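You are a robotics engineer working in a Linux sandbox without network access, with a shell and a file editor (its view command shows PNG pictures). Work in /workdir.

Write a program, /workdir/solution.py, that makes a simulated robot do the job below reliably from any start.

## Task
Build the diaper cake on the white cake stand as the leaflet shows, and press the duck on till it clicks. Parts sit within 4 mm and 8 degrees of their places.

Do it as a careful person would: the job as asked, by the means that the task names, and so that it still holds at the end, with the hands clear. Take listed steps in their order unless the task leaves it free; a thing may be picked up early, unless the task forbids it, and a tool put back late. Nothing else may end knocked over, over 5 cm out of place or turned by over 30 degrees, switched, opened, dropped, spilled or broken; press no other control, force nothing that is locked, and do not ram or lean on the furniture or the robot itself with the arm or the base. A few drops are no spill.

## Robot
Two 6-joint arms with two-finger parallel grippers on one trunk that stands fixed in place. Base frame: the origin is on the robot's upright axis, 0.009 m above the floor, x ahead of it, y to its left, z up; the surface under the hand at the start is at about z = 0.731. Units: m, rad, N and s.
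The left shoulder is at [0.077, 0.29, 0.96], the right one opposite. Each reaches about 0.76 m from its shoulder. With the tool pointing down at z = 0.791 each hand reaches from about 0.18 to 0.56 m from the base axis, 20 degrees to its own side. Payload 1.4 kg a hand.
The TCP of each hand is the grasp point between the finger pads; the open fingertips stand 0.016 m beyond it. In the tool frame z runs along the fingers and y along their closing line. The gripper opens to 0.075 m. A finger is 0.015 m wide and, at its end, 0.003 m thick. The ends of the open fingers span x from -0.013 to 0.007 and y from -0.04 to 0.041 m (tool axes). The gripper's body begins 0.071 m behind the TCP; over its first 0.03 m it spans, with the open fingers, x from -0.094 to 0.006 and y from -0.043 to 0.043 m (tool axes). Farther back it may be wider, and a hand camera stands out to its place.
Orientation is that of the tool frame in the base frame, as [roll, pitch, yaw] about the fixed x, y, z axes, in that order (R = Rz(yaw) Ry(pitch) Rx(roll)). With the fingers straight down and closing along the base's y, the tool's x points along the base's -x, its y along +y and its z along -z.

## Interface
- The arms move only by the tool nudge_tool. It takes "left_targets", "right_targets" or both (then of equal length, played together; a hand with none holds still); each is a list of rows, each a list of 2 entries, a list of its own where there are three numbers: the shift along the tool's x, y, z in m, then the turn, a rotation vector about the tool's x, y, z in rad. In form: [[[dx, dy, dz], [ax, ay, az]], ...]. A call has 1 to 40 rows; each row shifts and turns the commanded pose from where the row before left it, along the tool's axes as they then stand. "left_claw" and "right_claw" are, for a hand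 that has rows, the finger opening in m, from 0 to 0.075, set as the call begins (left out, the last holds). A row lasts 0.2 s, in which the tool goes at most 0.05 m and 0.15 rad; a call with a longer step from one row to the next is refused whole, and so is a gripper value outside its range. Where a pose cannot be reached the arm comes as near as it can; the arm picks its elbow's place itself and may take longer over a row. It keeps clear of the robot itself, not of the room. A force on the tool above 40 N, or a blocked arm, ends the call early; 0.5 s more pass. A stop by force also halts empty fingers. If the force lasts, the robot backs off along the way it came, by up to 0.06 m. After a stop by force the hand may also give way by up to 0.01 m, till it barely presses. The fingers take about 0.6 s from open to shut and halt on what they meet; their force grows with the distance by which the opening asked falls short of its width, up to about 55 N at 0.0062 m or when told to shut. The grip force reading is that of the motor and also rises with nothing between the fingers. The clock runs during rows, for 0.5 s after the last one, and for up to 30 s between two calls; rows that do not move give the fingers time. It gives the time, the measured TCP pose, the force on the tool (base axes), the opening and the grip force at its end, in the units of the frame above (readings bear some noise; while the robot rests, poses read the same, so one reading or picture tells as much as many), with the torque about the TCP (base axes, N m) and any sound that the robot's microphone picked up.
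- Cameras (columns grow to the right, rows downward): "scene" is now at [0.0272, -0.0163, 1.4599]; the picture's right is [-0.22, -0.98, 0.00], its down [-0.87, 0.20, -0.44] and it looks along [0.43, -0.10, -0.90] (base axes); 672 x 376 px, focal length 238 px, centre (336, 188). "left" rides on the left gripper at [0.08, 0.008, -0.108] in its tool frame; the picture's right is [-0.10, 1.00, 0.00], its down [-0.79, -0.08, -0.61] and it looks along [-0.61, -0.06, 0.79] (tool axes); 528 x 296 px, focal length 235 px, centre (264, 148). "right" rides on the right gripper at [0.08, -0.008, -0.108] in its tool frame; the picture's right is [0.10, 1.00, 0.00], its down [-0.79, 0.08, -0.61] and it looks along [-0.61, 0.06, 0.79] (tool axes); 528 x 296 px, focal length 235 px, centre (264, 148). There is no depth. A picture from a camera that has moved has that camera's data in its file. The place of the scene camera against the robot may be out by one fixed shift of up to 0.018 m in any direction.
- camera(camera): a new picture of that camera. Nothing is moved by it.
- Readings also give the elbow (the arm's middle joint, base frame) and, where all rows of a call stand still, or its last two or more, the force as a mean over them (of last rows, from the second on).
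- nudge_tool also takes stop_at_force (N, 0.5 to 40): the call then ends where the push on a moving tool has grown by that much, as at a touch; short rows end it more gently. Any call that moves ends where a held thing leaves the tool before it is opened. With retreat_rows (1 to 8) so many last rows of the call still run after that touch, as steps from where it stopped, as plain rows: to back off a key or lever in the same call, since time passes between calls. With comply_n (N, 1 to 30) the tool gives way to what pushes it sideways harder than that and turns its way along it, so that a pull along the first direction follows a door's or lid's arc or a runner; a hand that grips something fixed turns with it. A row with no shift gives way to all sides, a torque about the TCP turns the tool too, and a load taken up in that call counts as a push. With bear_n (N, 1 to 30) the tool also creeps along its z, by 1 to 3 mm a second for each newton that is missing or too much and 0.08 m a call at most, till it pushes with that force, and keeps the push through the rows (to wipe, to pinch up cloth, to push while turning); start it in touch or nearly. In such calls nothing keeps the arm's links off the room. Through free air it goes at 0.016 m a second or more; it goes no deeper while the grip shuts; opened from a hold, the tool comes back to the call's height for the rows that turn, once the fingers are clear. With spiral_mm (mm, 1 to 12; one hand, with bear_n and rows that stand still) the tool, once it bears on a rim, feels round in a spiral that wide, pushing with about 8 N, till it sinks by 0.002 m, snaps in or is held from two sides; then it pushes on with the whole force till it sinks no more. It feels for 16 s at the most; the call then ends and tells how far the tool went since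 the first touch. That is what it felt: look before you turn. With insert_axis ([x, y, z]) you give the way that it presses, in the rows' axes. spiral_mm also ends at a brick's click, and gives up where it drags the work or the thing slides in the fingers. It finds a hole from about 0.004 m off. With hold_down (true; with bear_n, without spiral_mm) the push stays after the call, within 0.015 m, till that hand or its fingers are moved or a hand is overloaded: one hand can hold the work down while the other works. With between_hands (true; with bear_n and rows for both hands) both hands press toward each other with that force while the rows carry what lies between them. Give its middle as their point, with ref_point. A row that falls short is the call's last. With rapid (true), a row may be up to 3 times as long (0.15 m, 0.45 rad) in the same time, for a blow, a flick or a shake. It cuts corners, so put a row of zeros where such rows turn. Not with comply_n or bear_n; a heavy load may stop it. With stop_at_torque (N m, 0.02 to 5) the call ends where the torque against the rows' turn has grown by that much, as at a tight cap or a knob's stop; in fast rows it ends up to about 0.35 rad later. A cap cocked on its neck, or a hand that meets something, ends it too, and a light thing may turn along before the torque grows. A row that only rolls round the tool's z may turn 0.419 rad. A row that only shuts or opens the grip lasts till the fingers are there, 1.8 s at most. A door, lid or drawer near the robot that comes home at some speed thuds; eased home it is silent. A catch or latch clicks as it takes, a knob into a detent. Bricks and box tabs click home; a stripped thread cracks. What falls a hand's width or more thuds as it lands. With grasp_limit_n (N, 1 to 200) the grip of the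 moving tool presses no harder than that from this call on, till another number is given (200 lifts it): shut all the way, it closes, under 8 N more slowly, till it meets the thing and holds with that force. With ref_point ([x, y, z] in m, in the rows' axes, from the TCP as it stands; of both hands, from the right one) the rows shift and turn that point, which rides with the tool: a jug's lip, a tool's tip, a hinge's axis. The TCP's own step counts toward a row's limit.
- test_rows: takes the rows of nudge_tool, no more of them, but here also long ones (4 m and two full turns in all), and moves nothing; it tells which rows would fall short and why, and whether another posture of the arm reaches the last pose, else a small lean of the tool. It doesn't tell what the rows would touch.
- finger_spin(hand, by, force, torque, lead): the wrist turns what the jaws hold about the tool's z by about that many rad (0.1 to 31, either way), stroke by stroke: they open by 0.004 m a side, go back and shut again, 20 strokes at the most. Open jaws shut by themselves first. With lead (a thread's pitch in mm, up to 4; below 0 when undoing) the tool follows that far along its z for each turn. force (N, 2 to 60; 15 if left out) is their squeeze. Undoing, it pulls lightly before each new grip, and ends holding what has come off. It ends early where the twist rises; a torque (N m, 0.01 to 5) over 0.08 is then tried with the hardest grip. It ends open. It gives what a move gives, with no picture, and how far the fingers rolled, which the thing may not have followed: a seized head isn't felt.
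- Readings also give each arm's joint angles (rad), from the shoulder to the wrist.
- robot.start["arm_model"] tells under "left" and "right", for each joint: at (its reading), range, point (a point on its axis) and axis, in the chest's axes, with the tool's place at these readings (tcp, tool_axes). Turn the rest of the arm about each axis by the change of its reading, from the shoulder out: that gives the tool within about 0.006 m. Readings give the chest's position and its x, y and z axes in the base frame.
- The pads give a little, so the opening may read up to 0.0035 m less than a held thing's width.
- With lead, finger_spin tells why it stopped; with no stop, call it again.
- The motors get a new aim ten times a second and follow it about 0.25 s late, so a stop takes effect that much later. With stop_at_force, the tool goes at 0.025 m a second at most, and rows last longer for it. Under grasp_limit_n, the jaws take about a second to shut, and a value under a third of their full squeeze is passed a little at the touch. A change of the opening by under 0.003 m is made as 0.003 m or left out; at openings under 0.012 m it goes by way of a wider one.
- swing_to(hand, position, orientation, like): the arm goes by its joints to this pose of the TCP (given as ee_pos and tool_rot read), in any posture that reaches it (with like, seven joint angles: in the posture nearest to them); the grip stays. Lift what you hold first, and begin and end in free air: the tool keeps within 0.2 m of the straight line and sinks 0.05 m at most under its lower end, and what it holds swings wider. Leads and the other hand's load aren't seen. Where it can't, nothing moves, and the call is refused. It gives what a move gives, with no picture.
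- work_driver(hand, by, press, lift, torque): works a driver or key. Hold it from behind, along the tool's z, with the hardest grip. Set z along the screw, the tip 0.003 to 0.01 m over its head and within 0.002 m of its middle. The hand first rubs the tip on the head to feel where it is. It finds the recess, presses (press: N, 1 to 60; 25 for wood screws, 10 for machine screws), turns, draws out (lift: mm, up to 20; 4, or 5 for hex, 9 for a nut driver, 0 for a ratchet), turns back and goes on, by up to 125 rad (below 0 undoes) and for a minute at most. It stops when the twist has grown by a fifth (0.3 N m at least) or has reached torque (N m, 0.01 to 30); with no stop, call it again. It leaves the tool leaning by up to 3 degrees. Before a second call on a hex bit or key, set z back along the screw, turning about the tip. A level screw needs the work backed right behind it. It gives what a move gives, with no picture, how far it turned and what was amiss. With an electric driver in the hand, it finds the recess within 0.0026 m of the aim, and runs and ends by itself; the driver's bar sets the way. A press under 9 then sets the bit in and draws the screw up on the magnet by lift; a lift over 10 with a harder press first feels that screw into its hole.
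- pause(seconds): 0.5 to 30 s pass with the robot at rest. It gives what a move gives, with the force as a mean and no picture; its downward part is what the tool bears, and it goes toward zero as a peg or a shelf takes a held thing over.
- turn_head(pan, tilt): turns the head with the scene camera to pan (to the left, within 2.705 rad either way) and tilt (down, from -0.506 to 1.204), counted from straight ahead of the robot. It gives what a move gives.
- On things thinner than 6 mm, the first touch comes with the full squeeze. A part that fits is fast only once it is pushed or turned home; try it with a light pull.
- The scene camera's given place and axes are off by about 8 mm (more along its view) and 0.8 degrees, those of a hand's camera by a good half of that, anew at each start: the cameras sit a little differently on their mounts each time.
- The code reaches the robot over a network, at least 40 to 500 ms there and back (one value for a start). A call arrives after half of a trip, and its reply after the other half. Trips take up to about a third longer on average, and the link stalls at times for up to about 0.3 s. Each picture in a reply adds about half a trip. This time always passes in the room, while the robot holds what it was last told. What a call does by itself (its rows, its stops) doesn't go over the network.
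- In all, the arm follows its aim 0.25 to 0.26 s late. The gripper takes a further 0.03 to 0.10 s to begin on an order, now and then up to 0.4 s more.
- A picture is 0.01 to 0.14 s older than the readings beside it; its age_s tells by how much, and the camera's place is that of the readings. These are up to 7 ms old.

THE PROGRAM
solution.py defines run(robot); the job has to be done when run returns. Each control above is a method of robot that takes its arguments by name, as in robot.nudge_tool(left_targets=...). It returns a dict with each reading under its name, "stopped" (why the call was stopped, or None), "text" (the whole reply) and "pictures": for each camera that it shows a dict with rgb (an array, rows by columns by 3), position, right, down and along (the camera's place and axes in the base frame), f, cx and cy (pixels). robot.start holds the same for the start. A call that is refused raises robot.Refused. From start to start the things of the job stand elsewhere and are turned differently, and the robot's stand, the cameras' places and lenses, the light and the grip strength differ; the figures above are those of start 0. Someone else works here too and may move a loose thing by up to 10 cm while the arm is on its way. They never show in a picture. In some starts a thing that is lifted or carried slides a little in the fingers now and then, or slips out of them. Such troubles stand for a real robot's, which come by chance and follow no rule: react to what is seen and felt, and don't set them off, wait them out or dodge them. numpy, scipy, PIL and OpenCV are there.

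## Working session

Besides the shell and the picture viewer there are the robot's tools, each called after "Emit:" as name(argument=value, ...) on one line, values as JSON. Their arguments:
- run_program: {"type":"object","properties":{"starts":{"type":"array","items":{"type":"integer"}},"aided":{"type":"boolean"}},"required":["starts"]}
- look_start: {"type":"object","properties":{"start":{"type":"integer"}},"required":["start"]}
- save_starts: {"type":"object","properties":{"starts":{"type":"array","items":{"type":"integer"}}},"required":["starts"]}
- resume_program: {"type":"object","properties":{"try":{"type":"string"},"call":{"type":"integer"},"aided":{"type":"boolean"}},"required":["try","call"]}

Start 0 reads:
time: 0.0
left_ee_pos: [0.307, 0.1274, 0.9614]
left_tool_rot: [-3.129, 0.002, 3.137]
left_contact_force: [-0.7, 1.0, -0.5]
left_moment: [-0.04, -0.01, 0.03]
left_finger_gap: 0.0749
left_grip_force: 0.0
left_joint angles: [0.531, 0.248, 0.0, 1.62, 1.267, 1.56, 0.525]
left_elbow: [0.133, 0.257, 1.216]
right_ee_pos: [0.2638, -0.4597, 1.0144]
right_tool_rot: [-3.126, -0.002, 3.138]
right_contact_force: [0.6, -0.2, -0.4]
right_moment: [0.0, 0.0, 0.0]
right_finger_gap: 0.0749
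right_grip_force: 0.1
right_joint angles: [-0.565, 0.087, 0.0, 1.6, 1.449, 1.585, -0.56]
right_elbow: [0.096, -0.3229, 1.2229]
chest position: [-0.0, -0.0, 0.96]
chest axes: [[1.0, 0.0, 0.0], [0.0, 1.0, 0.0], [0.0, 0.0, 1.0]]
head pan, tilt: [-0.22, 1.112]
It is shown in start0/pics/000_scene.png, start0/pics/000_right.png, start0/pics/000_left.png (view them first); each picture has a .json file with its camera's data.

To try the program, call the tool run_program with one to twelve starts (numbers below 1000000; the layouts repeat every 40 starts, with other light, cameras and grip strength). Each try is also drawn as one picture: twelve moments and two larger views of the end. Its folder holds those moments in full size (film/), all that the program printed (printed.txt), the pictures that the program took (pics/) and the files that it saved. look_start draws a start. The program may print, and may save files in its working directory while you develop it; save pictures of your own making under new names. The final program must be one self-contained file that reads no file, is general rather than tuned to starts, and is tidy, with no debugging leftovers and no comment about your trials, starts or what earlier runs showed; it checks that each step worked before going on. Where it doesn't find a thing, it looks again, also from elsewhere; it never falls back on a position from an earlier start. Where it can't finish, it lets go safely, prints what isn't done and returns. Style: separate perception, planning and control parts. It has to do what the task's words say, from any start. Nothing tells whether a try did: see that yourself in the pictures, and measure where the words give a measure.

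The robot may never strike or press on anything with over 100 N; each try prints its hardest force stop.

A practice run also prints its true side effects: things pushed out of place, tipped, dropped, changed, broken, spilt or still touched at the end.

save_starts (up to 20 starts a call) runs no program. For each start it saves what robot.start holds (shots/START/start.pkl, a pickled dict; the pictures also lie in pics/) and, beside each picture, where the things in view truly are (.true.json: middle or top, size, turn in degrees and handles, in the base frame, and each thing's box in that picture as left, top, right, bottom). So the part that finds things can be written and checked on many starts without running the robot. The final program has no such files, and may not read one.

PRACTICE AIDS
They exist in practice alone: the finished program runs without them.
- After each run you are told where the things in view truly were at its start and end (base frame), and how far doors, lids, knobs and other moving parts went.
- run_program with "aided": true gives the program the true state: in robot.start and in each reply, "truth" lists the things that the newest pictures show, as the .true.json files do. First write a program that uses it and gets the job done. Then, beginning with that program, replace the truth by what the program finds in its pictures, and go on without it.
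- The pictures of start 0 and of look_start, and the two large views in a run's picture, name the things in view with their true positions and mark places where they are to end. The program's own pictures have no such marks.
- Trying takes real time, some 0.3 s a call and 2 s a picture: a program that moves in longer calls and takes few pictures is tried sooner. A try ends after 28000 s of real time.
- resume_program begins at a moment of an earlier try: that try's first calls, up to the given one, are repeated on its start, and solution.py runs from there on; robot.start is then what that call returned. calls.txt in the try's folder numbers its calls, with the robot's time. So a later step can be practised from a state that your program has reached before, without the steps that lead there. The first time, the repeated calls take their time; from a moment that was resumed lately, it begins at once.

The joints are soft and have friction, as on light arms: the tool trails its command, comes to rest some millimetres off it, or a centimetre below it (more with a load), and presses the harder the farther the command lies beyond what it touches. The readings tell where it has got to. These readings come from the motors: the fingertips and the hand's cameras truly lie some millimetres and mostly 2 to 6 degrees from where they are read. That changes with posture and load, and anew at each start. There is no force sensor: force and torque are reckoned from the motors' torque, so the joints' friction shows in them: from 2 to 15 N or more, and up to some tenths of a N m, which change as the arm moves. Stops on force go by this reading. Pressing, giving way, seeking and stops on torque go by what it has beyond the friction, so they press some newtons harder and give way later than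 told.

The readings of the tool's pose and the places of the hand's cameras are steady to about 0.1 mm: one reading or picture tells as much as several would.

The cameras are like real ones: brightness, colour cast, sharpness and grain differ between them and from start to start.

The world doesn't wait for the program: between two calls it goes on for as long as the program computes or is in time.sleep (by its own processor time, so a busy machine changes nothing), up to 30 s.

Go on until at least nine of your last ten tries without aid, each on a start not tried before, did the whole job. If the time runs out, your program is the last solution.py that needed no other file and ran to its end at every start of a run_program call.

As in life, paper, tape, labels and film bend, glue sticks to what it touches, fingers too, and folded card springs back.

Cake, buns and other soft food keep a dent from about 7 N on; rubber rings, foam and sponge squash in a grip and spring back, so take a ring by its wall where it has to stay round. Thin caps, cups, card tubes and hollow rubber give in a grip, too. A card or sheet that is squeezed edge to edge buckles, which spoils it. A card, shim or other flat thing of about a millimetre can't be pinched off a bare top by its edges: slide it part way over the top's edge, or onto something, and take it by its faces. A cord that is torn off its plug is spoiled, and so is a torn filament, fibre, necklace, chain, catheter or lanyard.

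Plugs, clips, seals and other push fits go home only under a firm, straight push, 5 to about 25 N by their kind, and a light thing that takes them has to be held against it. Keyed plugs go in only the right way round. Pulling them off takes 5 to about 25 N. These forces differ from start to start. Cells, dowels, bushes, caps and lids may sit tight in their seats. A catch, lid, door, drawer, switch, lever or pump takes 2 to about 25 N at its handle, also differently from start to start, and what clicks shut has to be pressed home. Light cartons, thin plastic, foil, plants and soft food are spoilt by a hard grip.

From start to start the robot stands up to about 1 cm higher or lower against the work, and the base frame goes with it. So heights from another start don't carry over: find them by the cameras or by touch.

```bash
cd /workdir; ls -laR . | head -50; cat start0/pics/*.json; nproc; free -g
```

```text
.:
total 16
drwxr-xr-x  4 agent agent 4096 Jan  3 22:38 .
drwxr-xr-x 22 root  root  4096 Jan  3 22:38 ..
drwxr-xr-x  2 agent agent 4096 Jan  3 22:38 pics
drwxr-xr-x  3 agent agent 4096 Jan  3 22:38 start0

./pics:
total 8
drwxr-xr-x 2 agent agent 4096 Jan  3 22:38 .
drwxr-xr-x 4 agent agent 4096 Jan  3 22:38 ..

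./start0:
total 12
drwxr-xr-x 3 agent agent 4096 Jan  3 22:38 .
drwxr-xr-x 4 agent agent 4096 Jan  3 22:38 ..
drwxr-xr-x 2 agent agent 4096 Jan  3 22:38 pics

./start0/pics:
total 860
drwxr-xr-x 2 agent agent   4096 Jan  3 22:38 .
drwxr-xr-x 3 agent agent   4096 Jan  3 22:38 ..
-rw-r--r-- 1 agent agent    200 Jan  1  1970 000_left.json
-rw-r--r-- 1 agent agent 229819 Jan  1  1970 000_left.png
-rw-r--r-- 1 agent agent    198 Jan  1  1970 000_right.json
-rw-r--r-- 1 agent agent 214051 Jan  1  1970 000_right.png
-rw-r--r-- 1 agent agent    199 Jan  1  1970 000_scene.json
-rw-r--r-- 1 agent agent 407240 Jan  1  1970 000_scene.png
{"position": [0.2275, 0.1363, 1.0698], "right": [0.1036, 0.9945, -0.0118], "down": [0.7861, -0.0746, 0.6137], "along": [0.6095, -0.0729, -0.7895], "f": 234.6, "cx": 264.0, "cy": 148.0, "age_s": 0.032}{"position": [0.1851, -0.4651, 1.1223], "right": [-0.0926, 0.9956, -0.015], "down": [0.7888, 0.0825, 0.6091], "along": [0.6077, 0.0446, -0.793], "f": 234.6, "cx": 264.0, "cy": 148.0, "age_s": 0.028}{"position": [0.0272, -0.0163, 1.4599], "right": [-0.218, -0.9759, 0.0], "down": [-0.8747, 0.1954, -0.4435], "along": [0.4328, -0.0967, -0.8963], "f": 238.1, "cx": 336.0, "cy": 188.0, "age_s": 0.033}2
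               total        used        free      shared  buff/cache   available
Mem:               3           0           3           0           0           3
Swap:              0           0           0
```

View /workdir/start0/pics/000_scene.png

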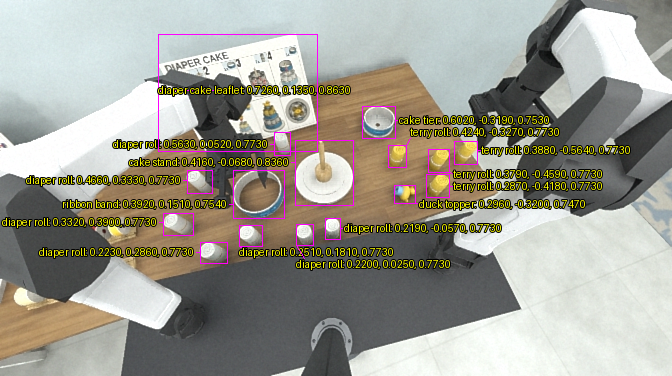

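View /workdir/start0/pics/000_right.png

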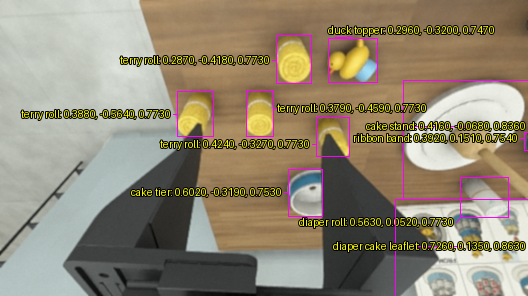

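View /workdir/start0/pics/000_left.png

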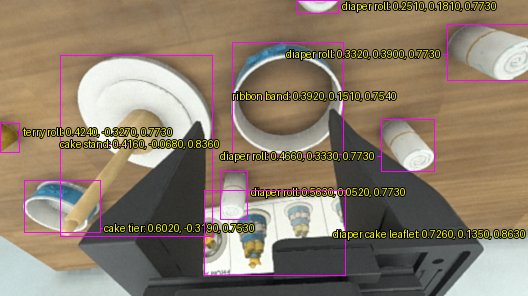

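Emit:
save_starts(starts=[0,1,2,3,4,5,6,7,8,9,10,11,12,13,14,15,16,17,18,19])

```text
shots/0: start.pkl, pics/000_scene.true.json, pics/000_right.true.json, pics/000_left.true.json
shots/1: start.pkl, pics/000_scene.true.json, pics/000_right.true.json, pics/000_left.true.json
shots/2: start.pkl, pics/000_scene.true.json, pics/000_right.true.json, pics/000_left.true.json
shots/3: start.pkl, pics/000_scene.true.json, pics/000_right.true.json, pics/000_left.true.json
shots/4: start.pkl, pics/000_scene.true.json, pics/000_right.true.json, pics/000_left.true.json
shots/5: start.pkl, pics/000_scene.true.json, pics/000_right.true.json, pics/000_left.true.json
shots/6: start.pkl, pics/000_scene.true.json, pics/000_right.true.json, pics/000_left.true.json
shots/7: start.pkl, pics/000_scene.true.json, pics/000_right.true.json, pics/000_left.true.json
shots/8: start.pkl, pics/000_scene.true.json, pics/000_right.true.json, pics/000_left.true.json
shots/9: start.pkl, pics/000_scene.true.json, pics/000_right.true.json, pics/000_left.true.json
shots/10: start.pkl, pics/000_scene.true.json, pics/000_right.true.json, pics/000_left.true.json
shots/11: start.pkl, pics/000_scene.true.json, pics/000_right.true.json, pics/000_left.true.json
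shots/12: start.pkl, pics/000_scene.true.json, pics/000_right.true.json, pics/000_left.true.json
shots/13: start.pkl, pics/000_scene.true.json, pics/000_right.true.json, pics/000_left.true.json
shots/14: start.pkl, pics/000_scene.true.json, pics/000_right.true.json, pics/000_left.true.json
shots/15: start.pkl, pics/000_scene.true.json, pics/000_right.true.json, pics/000_left.true.json
shots/16: start.pkl, pics/000_scene.true.json, pics/000_right.true.json, pics/000_left.true.json
shots/17: start.pkl, pics/000_scene.true.json, pics/000_right.true.json, pics/000_left.true.json
shots/18: start.pkl, pics/000_scene.true.json, pics/000_right.true.json, pics/000_left.true.json
shots/19: start.pkl, pics/000_scene.true.json, pics/000_right.true.json, pics/000_left.true.json
```

Emit:
look_start(start=1)

```text
time: 0.0
left_ee_pos: [0.3026, 0.1376, 0.9666]
left_tool_rot: [-3.135, -0.002, 3.138]
left_contact_force: [0.4, -0.1, 0.8]
left_moment: [0.0, 0.01, 0.01]
left_finger_gap: 0.075
left_grip_force: 0.1
left_joint angles: [0.511, 0.218, 0.0, 1.637, 1.286, 1.562, 0.508]
left_elbow: [0.1269, 0.262, 1.2182]
right_ee_pos: [0.2756, -0.4486, 0.995]
right_tool_rot: [-3.133, -0.003, 3.14]
right_contact_force: [0.6, 0.3, -0.6]
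right_moment: [-0.01, -0.01, 0.0]
right_finger_gap: 0.075
right_grip_force: 0.0
right_joint angles: [-0.515, 0.103, 0.0, 1.658, 1.379, 1.58, -0.513]
right_elbow: [0.101, -0.323, 1.2231]
chest position: [-0.0001, -0.0, 0.9601]
chest axes: [[1.0, 0.0, 0.0], [0.0, 1.0, 0.0], [0.0, 0.0, 1.0]]
head pan, tilt: [0.0, 0.956]
pictures: runs/002_start1/pics/000_scene.png, runs/002_start1/pics/000_right.png, runs/002_start1/pics/000_left.png
```

```bash
cd /workdir; ls shots/0 shots/0/pics; cat shots/0/pics/000_scene.true.json; python3 -c "
import pickle
d=pickle.load(open('shots/0/start.pkl','rb'))
for k,v in d.items():
    if k=='pictures':
        for c,p in v.items(): print(c,{a:(b.shape if hasattr(b,'shape') and b.ndim>1 else b) for a,b in p.items()})
    else: print(k,v)
"; python3 -V; pip list 2>/dev/null; which gcc g++
```

```text
shots/0:
pics
start.pkl

shots/0/pics:
000_left.json
000_left.png
000_left.true.json
000_right.json
000_right.png
000_right.true.json
000_scene.json
000_scene.png
000_scene.true.json
{"time_s": 0.0, "things": [{"name": "cake stand", "centre": [0.416, -0.068, 0.836], "size": [0.2, 0.2, 0.21], "yaw": -81.0, "tilt": 0, "foot_top_z": [0.731, 0.941], "box": [295, 140, 353, 205]}, {"name": "ribbon band", "centre": [0.392, 0.151, 0.754], "size": [0.151, 0.157, 0.046], "yaw": -72.0, "tilt": 0, "foot_top_z": [0.731, 0.777], "box": [233, 170, 284, 218]}, {"name": "cake tier", "centre": [0.602, -0.319, 0.753], "size": [0.12, 0.122, 0.044], "yaw": -108.0, "tilt": 0, "foot_top_z": [0.731, 0.775], "box": [362, 106, 395, 138]}, {"name": "diaper roll", "centre": [0.563, 0.052, 0.773], "size": [0.042, 0.042, 0.085], "yaw": 46.0, "tilt": 0, "foot_top_z": [0.731, 0.816], "box": [274, 132, 290, 155]}, {"name": "diaper roll", "centre": [0.219, -0.057, 0.773], "size":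 [0.042, 0.042, 0.085], "yaw": 58.0, "tilt": 0, "foot_top_z": [0.731, 0.816], "box": [325, 218, 340, 239]}, {"name": "diaper roll", "centre": [0.251, 0.181, 0.773], "size": [0.042, 0.042, 0.085], "yaw": 180.0, "tilt": 0, "foot_top_z": [0.731, 0.816], "box": [239, 225, 262, 246]}, {"name": "diaper roll", "centre": [0.223, 0.286, 0.773], "size": [0.042, 0.042, 0.085], "yaw": 176.0, "tilt": 0, "foot_top_z": [0.731, 0.816], "box": [200, 242, 227, 263]}, {"name": "diaper roll", "centre": [0.22, 0.025, 0.773], "size": [0.042, 0.042, 0.085], "yaw": -163.0, "tilt": 0, "foot_top_z": [0.731, 0.816], "box": [296, 224, 313, 245]}, {"name": "diaper roll", "centre": [0.466, 0.333, 0.773], "size": [0.042, 0.042, 0.085], "yaw": -98.0, "tilt": 0, "foot_top_z": [0.731, 0.816], "box": [187, 170, 212, 193]}, {"name": "diaper roll", "centre": [0.332, 0.39, 0.773], "size": [0.042, 0.042, 0.085], "yaw": -73.0, "tilt": 0, "foot_top_z": [0.731, 0.816], "box": [163, 213, 193, 235]}, {"name": "terry roll", "centre": [0.379, -0.459, 0.773], "size": [0.042, 0.042, 0.085], "yaw": -146.0, "tilt": 0, "foot_top_z": [0.731, 0.816], "box": [428, 149, 449, 172]}, {"name": "terry roll", "centre": [0.424, -0.327, 0.773], "size": [0.042, 0.042, 0.085], "yaw": 55.0, "tilt": 0, "foot_top_z": [0.731, 0.816], "box": [388, 145, 406, 167]}, {"name": "terry roll", "centre": [0.388, -0.564, 0.773], "size": [0.042, 0.042, 0.085], "yaw": -34.0, "tilt": 0, "foot_top_z": [0.731, 0.816], "box": [454, 141, 477, 164]}, {"name": "terry roll", "centre": [0.287, -0.418, 0.773], "size": [0.042, 0.042, 0.085], "yaw": 24.0, "tilt": 0, "foot_top_z": [0.731, 0.816], "box": [426, 174, 449, 197]}, {"name": "duck topper", "centre": [0.296, -0.32, 0.747], "size": [0.066, 0.038, 0.066], "yaw": -27.0, "tilt": 107, "foot_top_z": [0.717, 0.778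], "box": [394, 185, 415, 203]}, {"name": "diaper cake leaflet", "centre": [0.726, 0.135, 0.863], "size": [0.42, 0.193, 0.265], "yaw": -82.0, "tilt": 0, "foot_top_z": [0.731, 0.996], "box": [158, 34, 317, 151]}]}stopped None
text time: 0.0
left_ee_pos: [0.307, 0.1274, 0.9614]
left_tool_rot: [-3.129, 0.002, 3.137]
left_contact_force: [-0.7, 1.0, -0.5]
left_moment: [-0.04, -0.01, 0.03]
left_finger_gap: 0.0749
left_grip_force: 0.0
left_joint angles: [0.531, 0.248, 0.0, 1.62, 1.267, 1.56, 0.525]
left_elbow: [0.133, 0.257, 1.216]
right_ee_pos: [0.2638, -0.4597, 1.0144]
right_tool_rot: [-3.126, -0.002, 3.138]
right_contact_force: [0.6, -0.2, -0.4]
right_moment: [0.0, 0.0, 0.0]
right_finger_gap: 0.0749
right_grip_force: 0.1
right_joint angles: [-0.565, 0.087, 0.0, 1.6, 1.449, 1.585, -0.56]
right_elbow: [0.096, -0.3229, 1.2229]
chest position: [-0.0, -0.0, 0.96]
chest axes: [[1.0, 0.0, 0.0], [0.0, 1.0, 0.0], [0.0, 0.0, 1.0]]
head pan, tilt: [-0.22, 1.112]
time 0.0
left_ee_pos [0.307, 0.1274, 0.9614]
left_tool_rot [-3.129, 0.002, 3.137]
left_contact_force [-0.7, 1.0, -0.5]
left_moment [-0.04, -0.01, 0.03]
left_finger_gap 0.0749
left_grip_force 0.0
left_joint angles [0.531, 0.248, 0.0, 1.62, 1.267, 1.56, 0.525]
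left_elbow [0.133, 0.257, 1.216]
right_ee_pos [0.2638, -0.4597, 1.0144]
right_tool_rot [-3.126, -0.002, 3.138]
right_contact_force [0.6, -0.2, -0.4]
right_moment [0.0, 0.0, 0.0]
right_finger_gap 0.0749
right_grip_force 0.1
right_joint angles [-0.565, 0.087, 0.0, 1.6, 1.449, 1.585, -0.56]
right_elbow [0.096, -0.3229, 1.2229]
chest position [-0.0, -0.0, 0.96]
chest axes [[1.0, 0.0, 0.0], [0.0, 1.0, 0.0], [0.0, 0.0, 1.0]]
head pan, tilt [-0.22, 1.112]
scene {'position': array([ 0.0272, -0.0163,  1.4599]), 'right': array([-0.218 , -0.9759,  0.    ]), 'down': array([-0.8747,  0.1954, -0.4435]), 'along': array([ 0.4328, -0.0967, -0.8963]), 'f': 238.1, 'cx': 336.0, 'cy': 188.0, 'age_s': 0.033, 'rgb': (376, 672, 3)}
right {'position': array([ 0.1851, -0.4651,  1.1223]), 'right': array([-0.0926,  0.9956, -0.015 ]), 'down': array([0.7888, 0.0825, 0.6091]), 'along': array([ 0.6077,  0.0446, -0.793 ]), 'f': 234.6, 'cx': 264.0, 'cy': 148.0, 'age_s': 0.028, 'rgb': (296, 528, 3)}
left {'position': array([0.2275, 0.1363, 1.0698]), 'right': array([ 0.1036,  0.9945, -0.0118]), 'down': array([ 0.7861, -0.0746,  0.6137]), 'along': array([ 0.6095, -0.0729, -0.7895]), 'f': 234.6, 'cx': 264.0, 'cy': 148.0, 'age_s': 0.032, 'rgb': (296, 528, 3)}
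arm_model {'left': {'at': [0.53075, 0.24766, 0.0, 1.61967, 1.26676, 1.56032, 0.52517], 'range': [[-2.58309, 3.01942], [-1.53589, 2.05949], [0.0, 0.0], [0.03491, 3.05433], [-1.53589, 1.53589], [0.03491, 3.10669], [-2.05949, 2.05949]], 'point': [[0.06, 0.3, -0.0409], [0.0772, 0.2899, 0.0], [0.0772, 0.2899, 0.0], [0.133, 0.2571, 0.256], [0.3502, 0.1296, 0.2418], [0.3848, 0.1094, 0.1681], [0.3508, 0.1289, 0.1325]], 'axis': [[0.0, 0.0, -1.0], [0.5062, 0.8624, 0.0], [0.0, 0.0, 0.0], [0.5062, 0.8624, 0.0], [0.5062, 0.8624, 0.0], [0.8624, -0.5061, 0.0076], [-0.0013, 0.0128, 0.9999]], 'slides': [False, False, False, False, False, False, False], 'tcp': [0.3069, 0.1275, 0.0014], 'tool_axes': [[-1.0, 0.0056, -0.0014], [0.0056, 0.9999, -0.0128], [0.0013, -0.0128, -0.9999]]}, 'right': {'at': [-0.56479, 0.08674, 0.0, 1.59959, 1.44827, 1.58546, -0.56077], 'range': [[-2.58309, 3.01942], [-1.53589, 2.05949], [0.0, 0.0], [0.03491, 3.05433], [-1.53589, 1.53589], [0.03491, 3.10669], [-2.05949, 2.05949]], 'point': [[0.06, -0.3, -0.0409], [0.0769, -0.3107, 0.0], [0.0769, -0.3107, 0.0], [0.0962, -0.3229, 0.263], [0.3076, -0.4569, 0.2944], [0.3414, -0.4783, 0.2206], [0.308, -0.4577, 0.1851]], 'axis': [[0.0, 0.0, 1.0], [0.5352, 0.8447, 0.0], [0.0, 0.0, 0.0], [0.5352, 0.8447, 0.0], [0.5352, 0.8447, 0.0], [-0.8447, 0.5352, -0.007], [-0.0019, -0.016, -0.9999]], 'slides': [False, False, False, False, False, False, False], 'tcp': [0.2637, -0.4597, 0.0542], 'tool_axes': [[-1.0, 0.0041, 0.0019], [0.0041, 0.9999, -0.0161], [-0.0019, -0.016, -0.9999]]}}
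Python 3.13.15which: no gcc in (/usr/local/sbin:/usr/local/bin:/usr/sbin:/usr/bin:/sbin:/bin)
which: no g++ in (/usr/local/sbin:/usr/local/bin:/usr/sbin:/usr/bin:/sbin:/bin)
```

View /workdir/runs/002_start1/pics/000_scene.png

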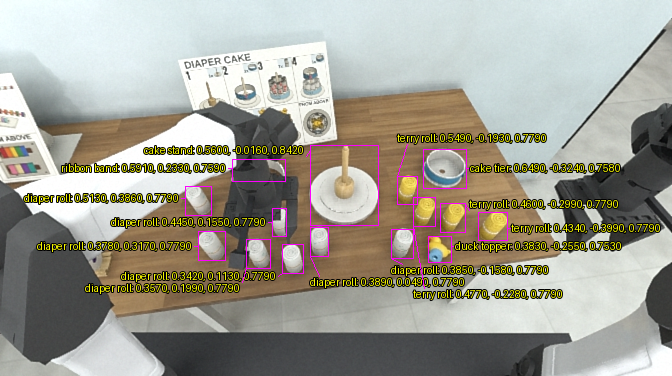

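Emit:
save_starts(starts=[20,21,22,23,24,25,26,27,28,29,30,31,32,33,34,35,36,37,38,39])

```text
shots/20: start.pkl, pics/000_scene.true.json, pics/000_right.true.json, pics/000_left.true.json
shots/21: start.pkl, pics/000_scene.true.json, pics/000_right.true.json, pics/000_left.true.json
shots/22: start.pkl, pics/000_scene.true.json, pics/000_right.true.json, pics/000_left.true.json
shots/23: start.pkl, pics/000_scene.true.json, pics/000_right.true.json, pics/000_left.true.json
shots/24: start.pkl, pics/000_scene.true.json, pics/000_right.true.json, pics/000_left.true.json
shots/25: start.pkl, pics/000_scene.true.json, pics/000_right.true.json, pics/000_left.true.json
shots/26: start.pkl, pics/000_scene.true.json, pics/000_right.true.json, pics/000_left.true.json
shots/27: start.pkl, pics/000_scene.true.json, pics/000_right.true.json, pics/000_left.true.json
shots/28: start.pkl, pics/000_scene.true.json, pics/000_right.true.json, pics/000_left.true.json
shots/29: start.pkl, pics/000_scene.true.json, pics/000_right.true.json, pics/000_left.true.json
shots/30: start.pkl, pics/000_scene.true.json, pics/000_right.true.json, pics/000_left.true.json
shots/31: start.pkl, pics/000_scene.true.json, pics/000_right.true.json, pics/000_left.true.json
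shots/32: start.pkl, pics/000_scene.true.json, pics/000_right.true.json, pics/000_left.true.json
shots/33: start.pkl, pics/000_scene.true.json, pics/000_right.true.json, pics/000_left.true.json
shots/34: start.pkl, pics/000_scene.true.json, pics/000_right.true.json, pics/000_left.true.json
shots/35: start.pkl, pics/000_scene.true.json, pics/000_right.true.json, pics/000_left.true.json
shots/36: start.pkl, pics/000_scene.true.json, pics/000_right.true.json, pics/000_left.true.json
shots/37: start.pkl, pics/000_scene.true.json, pics/000_right.true.json, pics/000_left.true.json
shots/38: start.pkl, pics/000_scene.true.json, pics/000_right.true.json, pics/000_left.true.json
shots/39: start.pkl, pics/000_scene.true.json, pics/000_right.true.json, pics/000_left.true.json
```

```bash
cd /workdir; cat > tab.py <<'E'
import json,pickle,numpy as np
for s in range(40):
    T={}
    for c in ['scene','left','right']:
        for t in json.load(open(f'shots/{s}/pics/000_{c}.true.json'))['things']:
            T[(t['name'],tuple(t['centre']))]=t
    d=pickle.load(open(f'shots/{s}/start.pkl','rb'))
    print('==',s,d['head pan, tilt'],d['left_ee_pos'],d['right_ee_pos'],d['pictures']['scene']['f'],d['pictures']['left']['f'],d['pictures']['right']['f'])
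    names=sorted(set(k[0] for k in T))
    for n in names:
        ts=[t for k,t in T.items() if k[0]==n]
        if 'roll' in n: print('  ',n,len(ts),ts[0]['size'],[tuple(t['centre'][:2]) for t in ts],set(t['tilt'] for t in ts))
        else:
            for t in ts: print('  ',n,t['centre'],t['size'],t['yaw'],t['tilt'],t['foot_top_z'],{k:v for k,v in t.items() if k not in('name','centre','size','yaw','tilt','foot_top_z','box')})
E
python3 tab.py | head -200; python3 -c "
import numpy,scipy,cv2,PIL;print(numpy.__version__,scipy.__version__,cv2.__version__,PIL.__version__)
import matplotlib"
```

```text
== 0 [-0.22, 1.112] [0.307, 0.1274, 0.9614] [0.2638, -0.4597, 1.0144] 238.1 234.6 234.6
   cake stand [0.416, -0.068, 0.836] [0.2, 0.2, 0.21] -81.0 0 [0.731, 0.941] {}
   cake tier [0.602, -0.319, 0.753] [0.12, 0.122, 0.044] -108.0 0 [0.731, 0.775] {}
   diaper cake leaflet [0.726, 0.135, 0.863] [0.42, 0.193, 0.265] -82.0 0 [0.731, 0.996] {}
   diaper roll 7 [0.042, 0.042, 0.085] [(0.563, 0.052), (0.219, -0.057), (0.251, 0.181), (0.223, 0.286), (0.22, 0.025), (0.466, 0.333), (0.332, 0.39)] {0}
   duck topper [0.296, -0.32, 0.747] [0.066, 0.038, 0.066] -27.0 107 [0.717, 0.778] {}
   ribbon band [0.392, 0.151, 0.754] [0.151, 0.157, 0.046] -72.0 0 [0.731, 0.777] {}
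   terry roll 4 [0.042, 0.042, 0.085] [(0.379, -0.459), (0.424, -0.327), (0.388, -0.564), (0.287, -0.418)] {0}
== 1 [0.0, 0.956] [0.3026, 0.1376, 0.9666] [0.2756, -0.4486, 0.995] 309.6 234.6 234.6
   cake stand [0.56, -0.016, 0.842] [0.2, 0.2, 0.21] -72.0 0 [0.736, 0.947] {}
   cake tier [0.649, -0.324, 0.758] [0.12, 0.122, 0.044] -20.0 0 [0.736, 0.78] {}
   diaper roll 7 [0.042, 0.042, 0.085] [(0.445, 0.155), (0.378, 0.317), (0.385, -0.158), (0.342, 0.113), (0.513, 0.386), (0.389, 0.049), (0.357, 0.199)] {0}
   duck topper [0.383, -0.255, 0.753] [0.066, 0.038, 0.066] 59.0 107 [0.722, 0.784] {}
   ribbon band [0.591, 0.233, 0.759] [0.151, 0.157, 0.046] -90.0 0 [0.736, 0.782] {}
   terry roll 4 [0.042, 0.042, 0.085] [(0.434, -0.399), (0.549, -0.193), (0.477, -0.228), (0.46, -0.299)] {0}
== 2 [-0.215, 0.929] [0.3509, 0.178, 0.9632] [0.2666, -0.457, 0.9602] 225.9 234.6 234.6
   cake stand [0.536, -0.124, 0.838] [0.2, 0.2, 0.21] -98.0 0 [0.733, 0.943] {}
   cake tier [0.5, -0.376, 0.755] [0.12, 0.122, 0.044] -120.0 0 [0.733, 0.777] {}
   diaper roll 7 [0.042, 0.042, 0.085] [(0.519, 0.045), (0.397, 0.013), (0.314, -0.105), (0.41, 0.13), (0.535, 0.238), (0.706, 0.004), (0.478, 0.307)] {0}
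   duck topper [0.351, -0.395, 0.75] [0.066, 0.038, 0.066] 90.0 107 [0.719, 0.781] {}
   ribbon band [0.672, 0.167, 0.756] [0.151, 0.157, 0.046] -37.0 0 [0.733, 0.779] {}
   terry roll 4 [0.042, 0.042, 0.085] [(0.513, -0.566), (0.318, -0.285), (0.375, -0.149), (0.247, -0.497)] {0}
   wide purple spool [0.56, 0.522, 0.768] [0.053, 0.053, 0.028] -13.0 90 [0.741, 0.794] {}
== 3 [-0.133, 1.052] [0.3135, 0.1035, 0.9729] [0.2466, -0.4816, 0.9698] 280.5 234.6 234.6
   cake stand [0.466, -0.084, 0.847] [0.2, 0.2, 0.21] -77.0 0 [0.742, 0.953] {}
   cake tier [0.596, -0.261, 0.764] [0.12, 0.122, 0.044] -88.0 0 [0.742, 0.786] {}
   diaper roll 7 [0.042, 0.042, 0.085] [(0.638, -0.012), (0.311, -0.049), (0.345, -0.18), (0.318, 0.232), (0.278, 0.122), (0.404, 0.267), (0.224, 0.241)] {0}
   duck topper [0.561, -0.432, 0.759] [0.066, 0.038, 0.066] 60.0 107 [0.728, 0.79] {}
   ribbon band [0.492, 0.135, 0.765] [0.151, 0.157, 0.046] 94.0 0 [0.742, 0.788] {}
   terry roll 4 [0.042, 0.042, 0.085] [(0.648, -0.414), (0.414, -0.383), (0.445, -0.555), (0.466, -0.453)] {0}
== 4 [-0.213, 1.112] [0.2886, 0.4181, 0.9773] [0.3116, -0.2417, 0.9791] 308.3 234.6 234.6
   cake stand [0.59, -0.182, 0.85] [0.2, 0.2, 0.21] 97.0 0 [0.744, 0.955] {}
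   cake tier [0.603, -0.434, 0.766] [0.12, 0.122, 0.044] 2.0 0 [0.744, 0.788] {}
   diaper roll 7 [0.042, 0.042, 0.085] [(0.402, -0.193), (0.627, 0.24), (0.367, 0.029), (0.355, 0.269), (0.634, 0.325), (0.511, 0.256), (0.334, 0.113)] {0}
   duck topper [0.601, -0.586, 0.761] [0.066, 0.038, 0.066] -172.0 107 [0.73, 0.792] {}
   ribbon band [0.599, 0.073, 0.767] [0.151, 0.157, 0.046] 134.0 0 [0.744, 0.79] {}
   terry roll 4 [0.042, 0.042, 0.085] [(0.492, -0.484), (0.358, -0.341), (0.44, -0.375), (0.401, -0.505)] {0}
   wide purple spool [0.416, 0.504, 0.779] [0.053, 0.053, 0.028] 2.0 90 [0.752, 0.805] {}
== 5 [0.377, 0.99] [0.3081, 0.2437, 0.9685] [0.302, -0.3984, 0.967] 264.0 234.6 234.6
   cake stand [0.507, 0.084, 0.845] [0.2, 0.2, 0.21] -84.0 0 [0.74, 0.95] {}
   cake tier [0.659, -0.145, 0.762] [0.12, 0.122, 0.044] 159.0 0 [0.74, 0.784] {}
   diaper roll 7 [0.042, 0.042, 0.085] [(0.438, 0.248), (0.358, 0.043), (0.532, 0.466), (0.325, 0.188), (0.354, 0.321), (0.316, 0.456), (0.39, 0.508)] {0}
   duck topper [0.5, -0.15, 0.756] [0.066, 0.038, 0.066] -62.0 107 [0.726, 0.787] {}
   ribbon band [0.577, 0.336, 0.763] [0.151, 0.157, 0.046] 5.0 0 [0.74, 0.786] {}
   terry roll 4 [0.042, 0.042, 0.085] [(0.668, 0.046), (0.389, -0.162), (0.514, -0.291), (0.35, 0.118)] {0}
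== 6 [-0.319, 1.094] [0.2879, 0.4307, 0.9701] [0.3161, -0.2354, 0.9708] 302.2 234.6 234.6
   cake stand [0.447, -0.168, 0.846] [0.2, 0.2, 0.21] -96.0 0 [0.741, 0.951] {}
   cake tier [0.607, -0.347, 0.763] [0.12, 0.122, 0.044] 175.0 0 [0.741, 0.785] {}
   diaper roll 7 [0.042, 0.042, 0.085] [(0.321, 0.0), (0.517, 0.341), (0.295, -0.131), (0.463, 0.002), (0.596, -0.014), (0.328, 0.19), (0.408, 0.263)] {0}
   duck topper [0.207, -0.49, 0.758] [0.066, 0.038, 0.066] 17.0 107 [0.727, 0.789] {}
   ribbon band [0.575, 0.131, 0.764] [0.151, 0.157, 0.046] -98.0 0 [0.741, 0.787] {}
   terry roll 4 [0.042, 0.042, 0.085] [(0.236, -0.226), (0.386, 0.074), (0.393, -0.332), (0.44, -0.499)] {0}
   wide purple spool [0.442, 0.53, 0.776] [0.053, 0.053, 0.028] -11.0 90 [0.749, 0.802] {}
== 7 [-0.033, 1.004] [0.3322, 0.2762, 1.0135] [0.2928, -0.4169, 0.98] 306.4 234.6 234.6
   cake stand [0.512, 0.056, 0.853] [0.2, 0.2, 0.21] -177.0 0 [0.748, 0.958] {}
   cake tier [0.707, -0.161, 0.77] [0.12, 0.122, 0.044] 145.0 0 [0.748, 0.792] {}
   diaper cake leaflet [0.74, 0.26, 0.881] [0.42, 0.193, 0.265] -87.0 0 [0.748, 1.013] {}
   diaper roll 7 [0.042, 0.042, 0.085] [(0.375, 0.259), (0.294, 0.161), (0.354, 0.084), (0.371, -0.05), (0.278, 0.227), (0.423, 0.402), (0.3, 0.344)] {0}
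   duck topper [0.461, -0.163, 0.765] [0.066, 0.038, 0.066] -148.0 107 [0.734, 0.796] {}
   ribbon band [0.529, 0.272, 0.771] [0.151, 0.157, 0.046] -97.0 0 [0.748, 0.794] {}
   terry roll 4 [0.042, 0.042, 0.085] [(0.349, -0.232), (0.517, -0.346), (0.359, -0.135), (0.35, -0.311)] {0}
== 8 [-0.286, 1.011] [0.3037, 0.1369, 0.9677] [0.337, -0.203, 0.9673] 240.4 234.6 234.6
   cake stand [0.541, -0.095, 0.838] [0.2, 0.2, 0.21] -94.0 0 [0.733, 0.943] {}
   cake tier [0.614, -0.328, 0.755] [0.12, 0.122, 0.044] -141.0 0 [0.733, 0.777] {}
   diaper roll 7 [0.042, 0.042, 0.085] [(0.431, 0.111), (0.451, 0.234), (0.347, 0.292), (0.658, 0.079), (0.317, 0.015), (0.361, 0.12), (0.502, 0.306)] {0}
   duck topper [0.497, -0.479, 0.75] [0.066, 0.038, 0.066] 54.0 107 [0.719, 0.78] {}
   ribbon band [0.648, 0.274, 0.756] [0.151, 0.157, 0.046] -8.0 0 [0.733, 0.779] {}
   terry roll 4 [0.042, 0.042, 0.085] [(0.436, -0.327), (0.248, -0.395), (0.325, -0.477), (0.36, -0.259)] {0}
== 9 [-0.073, 0.967] [0.2924, 0.4145, 0.9806] [0.2867, -0.1682, 1.0096] 249.2 234.6 234.6
   cake stand [0.508, -0.153, 0.853] [0.2, 0.2, 0.21] -12.0 0 [0.748, 0.958] {}
   cake tier [0.586, -0.387, 0.77] [0.12, 0.122, 0.044] -9.0 0 [0.748, 0.792] {}
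   diaper roll 7 [0.042, 0.042, 0.085] [(0.677, -0.268), (0.584, 0.263), (0.487, 0.301), (0.368, -0.045), (0.502, 0.154), (0.432, 0.091), (0.587, 0.354)] {0}
   duck topper [0.387, -0.502, 0.765] [0.066, 0.038, 0.066] -148.0 107 [0.734, 0.795] {}
   ribbon band [0.652, 0.057, 0.771] [0.151, 0.157, 0.046] -88.0 0 [0.748, 0.794] {}
   terry roll 4 [0.042, 0.042, 0.085] [(0.476, -0.371), (0.394, -0.306), (0.325, -0.399), (0.479, -0.001)] {0}
   wide purple spool [0.537, 0.519, 0.782] [0.053, 0.053, 0.028] -9.0 90 [0.756, 0.809] {}
== 10 [-0.353, 0.967] [0.2771, 0.4424, 1.009] [0.2861, -0.1718, 1.0242] 299.0 234.6 234.6
   cake stand [0.587, -0.14, 0.843] [0.2, 0.2, 0.21] -18.0 0 [0.737, 0.948] {}
   cake tier [0.63, -0.444, 0.759] [0.12, 0.122, 0.044] -112.0 0 [0.737, 0.781] {}
   diaper roll 7 [0.042, 0.042, 0.085] [(0.542, 0.177), (0.415, 0.03), (0.702, 0.173), (0.345, -0.057), (0.483, 0.126), (0.47, 0.254), (0.621, 0.308)] {0}
   duck topper [0.46, -0.596, 0.754] [0.066, 0.038, 0.066] 84.0 107 [0.723, 0.785] {}
   ribbon band [0.645, 0.056, 0.76] [0.151, 0.157, 0.046] -103.0 0 [0.737, 0.783] {}
   terry roll 4 [0.042, 0.042, 0.085] [(0.367, -0.208), (0.406, -0.138), (0.284, -0.434), (0.471, -0.341)] {0}
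   wide purple spool [0.583, 0.511, 0.772] [0.053, 0.053, 0.028] -13.0 90 [0.745, 0.798] {}
== 11 [-0.037, 0.939] [0.285, 0.1733, 0.9989] [0.2711, -0.4566, 0.9671] 255.2 234.6 234.6
   cake stand [0.575, -0.056, 0.839] [0.2, 0.2, 0.21] 92.0 0 [0.734, 0.944] {}
   cake tier [0.678, -0.27, 0.756] [0.12, 0.122, 0.044] -32.0 0 [0.734, 0.778] {}
   diaper roll 6 [0.042, 0.042, 0.085] [(0.399, -0.015), (0.371, 0.359), (0.406, 0.058), (0.483, 0.093), (0.472, 0.225), (0.38, 0.132)] {0}
   duck topper [0.575, -0.426, 0.751] [0.066, 0.038, 0.066] 54.0 107 [0.72, 0.782] {}
   ribbon band [0.607, 0.211, 0.757] [0.151, 0.157, 0.046] -90.0 0 [0.734, 0.78] {}
   terry roll 4 [0.042, 0.042, 0.085] [(0.389, -0.257), (0.411, -0.161), (0.484, -0.301), (0.462, -0.38)] {0}
== 12 [-0.141, 1.052] [0.2827, 0.4364, 0.9729] [0.3357, -0.2061, 0.9738] 255.7 234.6 234.6
   cake stand [0.439, -0.117, 0.85] [0.2, 0.2, 0.21] -103.0 0 [0.744, 0.955] {}
   cake tier [0.518, -0.363, 0.766] [0.12, 0.122, 0.044] -82.0 0 [0.744, 0.788] {}
   diaper roll 7 [0.042, 0.042, 0.085] [(0.249, -0.258), (0.506, 0.408), (0.382, 0.042), (0.373, 0.162), (0.307, 0.098), (0.69, 0.282), (0.534, 0.309)] {0}
   duck topper [0.409, -0.508, 0.761] [0.066, 0.038, 0.066] 16.0 107 [0.73, 0.792] {}
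   ribbon band [0.562, 0.15, 0.767] [0.151, 0.157, 0.046] -119.0 0 [0.744, 0.79] {}
   terry roll 4 [0.042, 0.042, 0.085] [(0.637, -0.02), (0.602, -0.081), (0.358, -0.302), (0.266, -0.427)] {0}
   wide purple spool [0.499, 0.569, 0.779] [0.053, 0.053, 0.028] -13.0 90 [0.752, 0.805] {}
== 13 [-0.162, 1.035] [0.3094, 0.1296, 1.0093] [0.3009, -0.1445, 0.9644] 273.9 234.6 234.6
   cake stand [0.426, -0.142, 0.84] [0.2, 0.2, 0.21] -100.0 0 [0.735, 0.945] {}
   cake tier [0.631, -0.292, 0.757] [0.12, 0.122, 0.044] -162.0 0 [0.735, 0.779] {}
   diaper roll 7 [0.042, 0.042, 0.085] [(0.342, 0.196), (0.417, 0.108), (0.538, 0.357), (0.297, -0.016), (0.444, 0.265), (0.391, 0.359), (0.42, 0.191)] {0}
   duck topper [0.441, -0.372, 0.751] [0.066, 0.038, 0.066] -123.0 107 [0.721, 0.782] {}
   ribbon band [0.583, 0.121, 0.758] [0.151, 0.157, 0.046] 142.0 0 [0.735, 0.781] {}
   terry roll 4 [0.042, 0.042, 0.085] [(0.611, -0.066), (0.315, -0.294), (0.269, -0.108), (0.3, -0.554)] {0}
== 14 [0.262, 0.988] [0.2848, 0.2748, 1.0123] [0.3102, -0.3689, 0.9677] 287.6 234.6 234.6
   cake stand [0.473, 0.15, 0.84] [0.2, 0.2, 0.21] -77.0 0 [0.735, 0.945] {}
   cake tier [0.719, 0.056, 0.757] [0.12, 0.122, 0.044] -46.0 0 [0.735, 0.779] {}
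   diaper roll 7 [0.042, 0.042, 0.085] [(0.501, 0.339), (0.29, 0.405), (0.299, 0.332), (0.358, 0.272), (0.397, 0.361), (0.354, 0.452), (0.237, 0.569)] {0}
   duck topper [0.47, -0.23, 0.752] [0.066, 0.038, 0.066] 93.0 107 [0.721, 0.783] {}
   ribbon band [0.508, 0.467, 0.758] [0.151, 0.157, 0.046] -72.0 0 [0.735, 0.781] {}
   terry roll 4 [0.042, 0.042, 0.085] [(0.334, 0.04), (0.658, -0.18), (0.622, -0.314), (0.533, 0.011)] {0}
== 15 [-0.141, 1.063] [0.2708, 0.4468, 0.97] [0.3431, -0.1972, 0.9734] 281.4 234.6 234.6
   cake stand [0.467, -0.096, 0.844] [0.2, 0.2, 0.21] -171.0 0 [0.739, 0.949] {}
   cake tier [0.482, -0.299, 0.761] [0.12, 0.122, 0.044] -166.0 0 [0.739, 0.783] {}
   diaper roll 7 [0.042, 0.042, 0.085] [(0.428, 0.105), (0.336, 0.068), (0.42, 0.177), (0.663, 0.019), (0.308, 0.136), (0.325, 0.24), (0.498, 0.305)] {0}
   duck topper [0.592, -0.463, 0.755] [0.066, 0.038, 0.066] 116.0 107 [0.724, 0.786] {}
   ribbon band [0.548, 0.177, 0.762] [0.151, 0.157, 0.046] -84.0 0 [0.739, 0.785] {}
   terry roll 4 [0.042, 0.042, 0.085] [(0.374, -0.34), (0.63, -0.107), (0.377, -0.431), (0.492, -0.476)] {0}
   wide purple spool [0.34, 0.586, 0.773] [0.053, 0.053, 0.028] 6.0 90 [0.747, 0.8] {}
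== 16 [0.239, 0.995] [0.3001, 0.1568, 1.0289] [0.2747, -0.4478, 0.9702] 236.0 234.6 234.6
   cake stand [0.527, 0.068, 0.847] [0.2, 0.2, 0.21] -58.0 0 [0.742, 0.952] {}
   cake tier [0.702, -0.064, 0.764] [0.12, 0.122, 0.044] 63.0 0 [0.742, 0.786] {}
   diaper roll 7 [0.042, 0.042, 0.085] [(0.421, -0.136), (0.233, 0.251), (0.403, -0.05), (0.272, 0.086), (0.216, 0.336), (0.293, 0.356), (0.309, 0.456)] {0}
   duck topper [0.706, -0.305, 0.758] [0.066, 0.038, 0.066] 0.0 107 [0.728, 0.789] {}
   ribbon band [0.447, 0.28, 0.765] [0.151, 0.157, 0.046] -153.0 0 [0.742, 0.788] {}
   terry roll 4 [0.042, 0.042, 0.085] [(0.354, 0.132), (0.535, -0.199), (0.622, -0.337), (0.564, -0.274)] {0}
== 17 [0.229, 1.065] [0.2801, 0.3952, 1.0083] [0.3167, -0.3481, 0.9691] 273.0 234.6 234.6
   cake stand [0.411, 0.115, 0.848] [0.2, 0.2, 0.21] -78.0 0 [0.743, 0.953] {}
   cake tier [0.53, -0.093, 0.765] [0.12, 0.122, 0.044] 39.0 0 [0.743, 0.787] {}
   diaper cake leaflet [0.659, 0.463, 0.876] [0.42, 0.193, 0.265] -70.0 0 [0.743, 1.009] {}
   diaper roll 7 [0.042, 0.042, 0.085] [(0.535, 0.243), (0.234, 0.358), (0.271, 0.273), (0.459, 0.506), (0.202, 0.533), (0.247, 0.466), (0.332, 0.517)] {0}
   duck topper [0.533, -0.291, 0.76] [0.066, 0.038, 0.066] -90.0 107 [0.729, 0.791] {}
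   ribbon band [0.43, 0.363, 0.766] [0.151, 0.157, 0.046] -72.0 0 [0.743, 0.789] {}
   terry roll 4 [0.042, 0.042, 0.085] [(0.338, -0.25), (0.385, -0.133), (0.269, 0.014), (0.227, 0.123)] {0}
== 18 [0.005, 1.026] [0.2553, 0.0965, 1.0135] [0.2659, -0.456, 0.9726] 245.8 234.6 234.6
   cake stand [0.478, -0.08, 0.85] [0.2, 0.2, 0.21] -88.0 0 [0.744, 0.955] {}
   cake tier [0.743, -0.285, 0.766] [0.12, 0.122, 0.044] 105.0 0 [0.744, 0.788] {}
   diaper roll 7 [0.042, 0.042, 0.085] [(0.339, 0.068), (0.276, -0.115), (0.337, 0.0), (0.365, 0.362), (0.271, -0.006), (0.573, 0.338), (0.293, 0.182)] {0}
   duck topper [0.533, -0.533, 0.761] [0.066, 0.038, 0.066] 170.0 107 [0.73, 0.792] {}
   ribbon band [0.54, 0.151, 0.767] [0.151, 0.157, 0.046] -110.0 0 [0.744, 0.79] {}
   terry roll 4 [0.042, 0.042, 0.085] [(0.508, -0.459), (0.508, -0.24), (0.549, -0.377), (0.373, -0.364)] {0}
== 19 [-0.127, 1.025] [0.2843, 0.4319, 1.0102] [0.2365, -0.494, 0.9724] 293.0 234.6 234.6
   cake stand [0.517, -0.23, 0.844] [0.2, 0.2, 0.21] -84.0 0 [0.739, 0.949] {}
   cake tier [0.726, -0.399, 0.761] [0.12, 0.122, 0.044] -179.0 0 [0.739, 0.783] {}
   diaper roll 7 [0.042, 0.042, 0.085] [(0.507, 0.083), (0.503, 0.01), (0.449, 0.193), (0.434, 0.068), (0.525, 0.27), (0.552, 0.194), (0.639, 0.167)] {0}
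   duck topper [0.461, -0.598, 0.756] [0.066, 0.038, 0.066] 124.0 107 [0.725, 0.787] {}
   ribbon band [0.638, -0.008, 0.762] [0.151, 0.157, 0.046] -96.0 0 [0.739, 0.785] {}
   terry roll 4 [0.042, 0.042, 0.085] [(0.295, -0.556), (0.464, -0.485), (0.319, -0.287), (0.335, -0.127)] {0}
   wide purple spool [0.532, 0.469, 0.774] [0.053, 0.053, 0.028] -9.0 90 [0.747, 0.8] {}
== 20 [-0.152, 0.981] [0.3254, 0.2233, 0.972] [0.288, -0.4235, 0.969] 259.4 234.6 234.6
   cake stand [0.512, -0.056, 0.848] [0.2, 0.2, 0.21] -102.0 0 [0.743, 0.953] {}
   cake tier [0.634, -0.304, 0.765] [0.12, 0.122, 0.044] 180.0 0 [0.743, 0.787] {}
   diaper roll 6 [0.042, 0.042, 0.085] [(0.417, 0.147), (0.341, 0.039), (0.362, 0.194), (0.465, 0.279), (0.653, 0.257), (0.44, 0.377)] {0}
   duck topper [0.472, -0.364, 0.76] [0.066, 0.038, 0.066] 91.0 107 [0.729, 0.791] {}
   ribbon band [0.596, 0.145, 0.766] [0.151, 0.157, 0.046] -103.0 0 [0.743, 0.789] {}
   terry roll 4 [0.042, 0.042, 0.085] [(0.3, -0.329), (0.351, -0.195), (0.297, -0.133), (0.348, -0.489)] {0}
== 21 [0.145, 0.918] [0.3207, 0.0874, 0.9637] [0.2427, -0.4875, 0.9628] 284.1 234.6 234.6
   cake stand [0.574, -0.078, 0.839] [0.2, 0.2, 0.21] -74.0 0 [0.734, 0.944] {}
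   cake tier [0.767, -0.27, 0.756] [0.12, 0.122, 0.044] 59.0 0 [0.734, 0.778] {}
   diaper roll 7 [0.042, 0.042, 0.085] [(0.459, -0.273), (0.372, -0.034), (0.415, 0.203), (0.375, 0.278), (0.454, 0.075), (0.595, 0.306), (0.359, 0.117)] {0}
   duck topper [0.785, -0.423, 0.751] [0.066, 0.038, 0.066] 155.0 107 [0.72, 0.782] {}
   ribbon band [0.571, 0.134, 0.757] [0.151, 0.157, 0.046] 9.0 0 [0.734, 0.78] {}
   terry roll 4 [0.042, 0.042, 0.085] [(0.535, -0.247), (0.582, -0.454), (0.561, -0.331), (0.502, -0.428)] {0}
== 22 [0.157, 0.951] [0.3239, 0.2233, 1.004] [0.2853, -0.4259, 0.9775] 302.1 234.6 234.6
   cake stand [0.598, 0.037, 0.85] [0.2, 0.2, 0.21] 168.0 0 [0.745, 0.955] {}
   cake tier [0.612, -0.216, 0.767] [0.12, 0.122, 0.044] 104.0 0 [0.745, 0.789] {}
   diaper roll 7 [0.042, 0.042, 0.085] [(0.487, 0.237), (0.396, 0.04), (0.381, 0.333), (0.397, 0.226), (0.594, 0.501), (0.397, 0.157), (0.457, 0.362)] {0}
   duck topper [0.717, -0.357, 0.762] [0.066, 0.038, 0.066] 158.0 107 [0.731, 0.792] {}
   ribbon band [0.647, 0.28, 0.768] [0.151, 0.157, 0.046] 22.0 0 [0.745, 0.791] {}
   terry roll 4 [0.042, 0.042, 0.085] [(0.414, -0.258), (0.483, -0.129), (0.567, -0.375), (0.475, -0.245)] {0}
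== 23 [-0.082, 0.99] [0.3266, 0.2247, 1.0005] [0.2681, -0.0568, 0.9983] 308.3 234.6 234.6
   cake stand [0.513, -0.048, 0.838] [0.2, 0.2, 0.21] 174.0 0 [0.733, 0.943] {}
   cake tier [0.507, -0.253, 0.755] [0.12, 0.122, 0.044] -88.0 0 [0.733, 0.777] {}
   diaper roll 7 [0.042, 0.042, 0.085] [(0.324, 0.334), (0.35, 0.084), (0.42, 0.363), (0.352, 0.187), (0.451, 0.289), (0.572, 0.288), (0.334, 0.015)] {0}
   duck topper [0.441, -0.403, 0.75] [0.066, 0.038, 0.066] 15.0 107 [0.719, 0.781] {}
   ribbon band [0.532, 0.163, 0.756] [0.151, 0.157, 0.046] -91.0 0 [0.733, 0.779] {}
   terry roll 4 [0.042, 0.042, 0.085] [(0.303, -0.044), (0.301, -0.195), (0.356, -0.114), (0.275, -0.322)] {0}
== 24 [0.216, 0.836] [0.1979, 0.5214, 0.9652] [0.3043, -0.3874, 0.9611] 228.3 234.6 234.6
   cake stand [0.553, 0.123, 0.839] [0.2, 0.2, 0.21] -83.0 0 [0.734, 0.944] {}
   cake tier [0.751, -0.062, 0.756] [0.12, 0.122, 0.044] 177.0 0 [0.734, 0.778] {}
   diaper roll 7 [0.042, 0.042, 0.085] [(0.37, 0.071), (0.31, 0.42), (0.492, 0.312), (0.385, 0.345), (0.44, 0.43), (0.347, 0.158), (0.332, 0.559)] {0}
   duck topper [0.544, -0.045, 0.75] [0.066, 0.038, 0.066] 52.0 107 [0.72, 0.781] {}
   ribbon band [0.582, 0.472, 0.757] [0.151, 0.157, 0.046] -95.0 0 [0.734, 0.78] {}
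   terry roll 4 [0.042, 0.042, 0.085] [(0.437, -0.25), (0.647, -0.213), (0.584, -0.265), (0.415, -0.056)] {0}
   wide purple spool [0.327, 0.754, 0.768] [0.053, 0.053, 0.028] 9.0 90 [0.742, 0.795] {}
== 25 [0.312, 1.154] [0.3225, 0.2254, 1.0025] [0.299, -0.4052, 0.9706] 260.8 234.6 234.6
   cake stand [0.577, 0.131, 0.844] [0.2, 0.2, 0.21] 80.0 0 [0.739, 0.949] {}
   cake tier [0.715, -0.069, 0.761] [0.12, 0.122, 0.044] -86.0 0 [0.739, 0.783] {}
   diaper roll 7 [0.042, 0.042, 0.085] [(0.312, 0.218), (0.415, 0.007), (0.397, 0.317), (0.352, 0.079), (0.281, 0.327), (0.466, 0.497), (0.376, 0.402)] {0}
   duck topper [0.483, -0.299, 0.755] [0.066, 0.038, 0.066] 45.0 107 [0.725, 0.786] {}
   ribbon band [0.521, 0.356, 0.762] [0.151, 0.157, 0.046] -79.0 0 [0.739, 0.785] {}
   terry roll 4 [0.042, 0.042, 0.085] [(0.496, -0.079), (0.398, -0.096), (0.579, -0.204), (0.465, -0.163)] {0}
== 26 [0.166, 0.99] [0.3553, 0.2547, 0.9686] [0.2979, -0.3983, 0.9632] 279.0 234.6 234.6
   cake stand [0.509, 0.011, 0.839] [0.2, 0.2, 0.21] -171.0 0 [0.734, 0.944] {}
   cake tier [0.636, -0.214, 0.756] [0.12, 0.122, 0.044] 4.0 0 [0.734, 0.778] {}
   diaper roll 7 [0.042, 0.042, 0.085] [(0.437, 0.386), (0.268, 0.071), (0.299, 0.226), (0.367, 0.381), (0.284, 0.438), (0.488, 0.482), (0.267, 0.354)] {0}
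   duck topper [0.446, -0.18, 0.75] [0.066, 0.038, 0.066] 93.0 107 [0.72, 0.781] {}
   narrow yellow spool [0.428, 0.648, 0.768] [0.053, 0.053, 0.022] 8.0 90 [0.742, 0.795] {}
2.3.5 1.16.1 4.12.0 12.3.0Traceback (most recent call last):
  File "<string>", line 3, in <module>
    import matplotlib
ModuleNotFoundError: No module named 'matplotlib'
```

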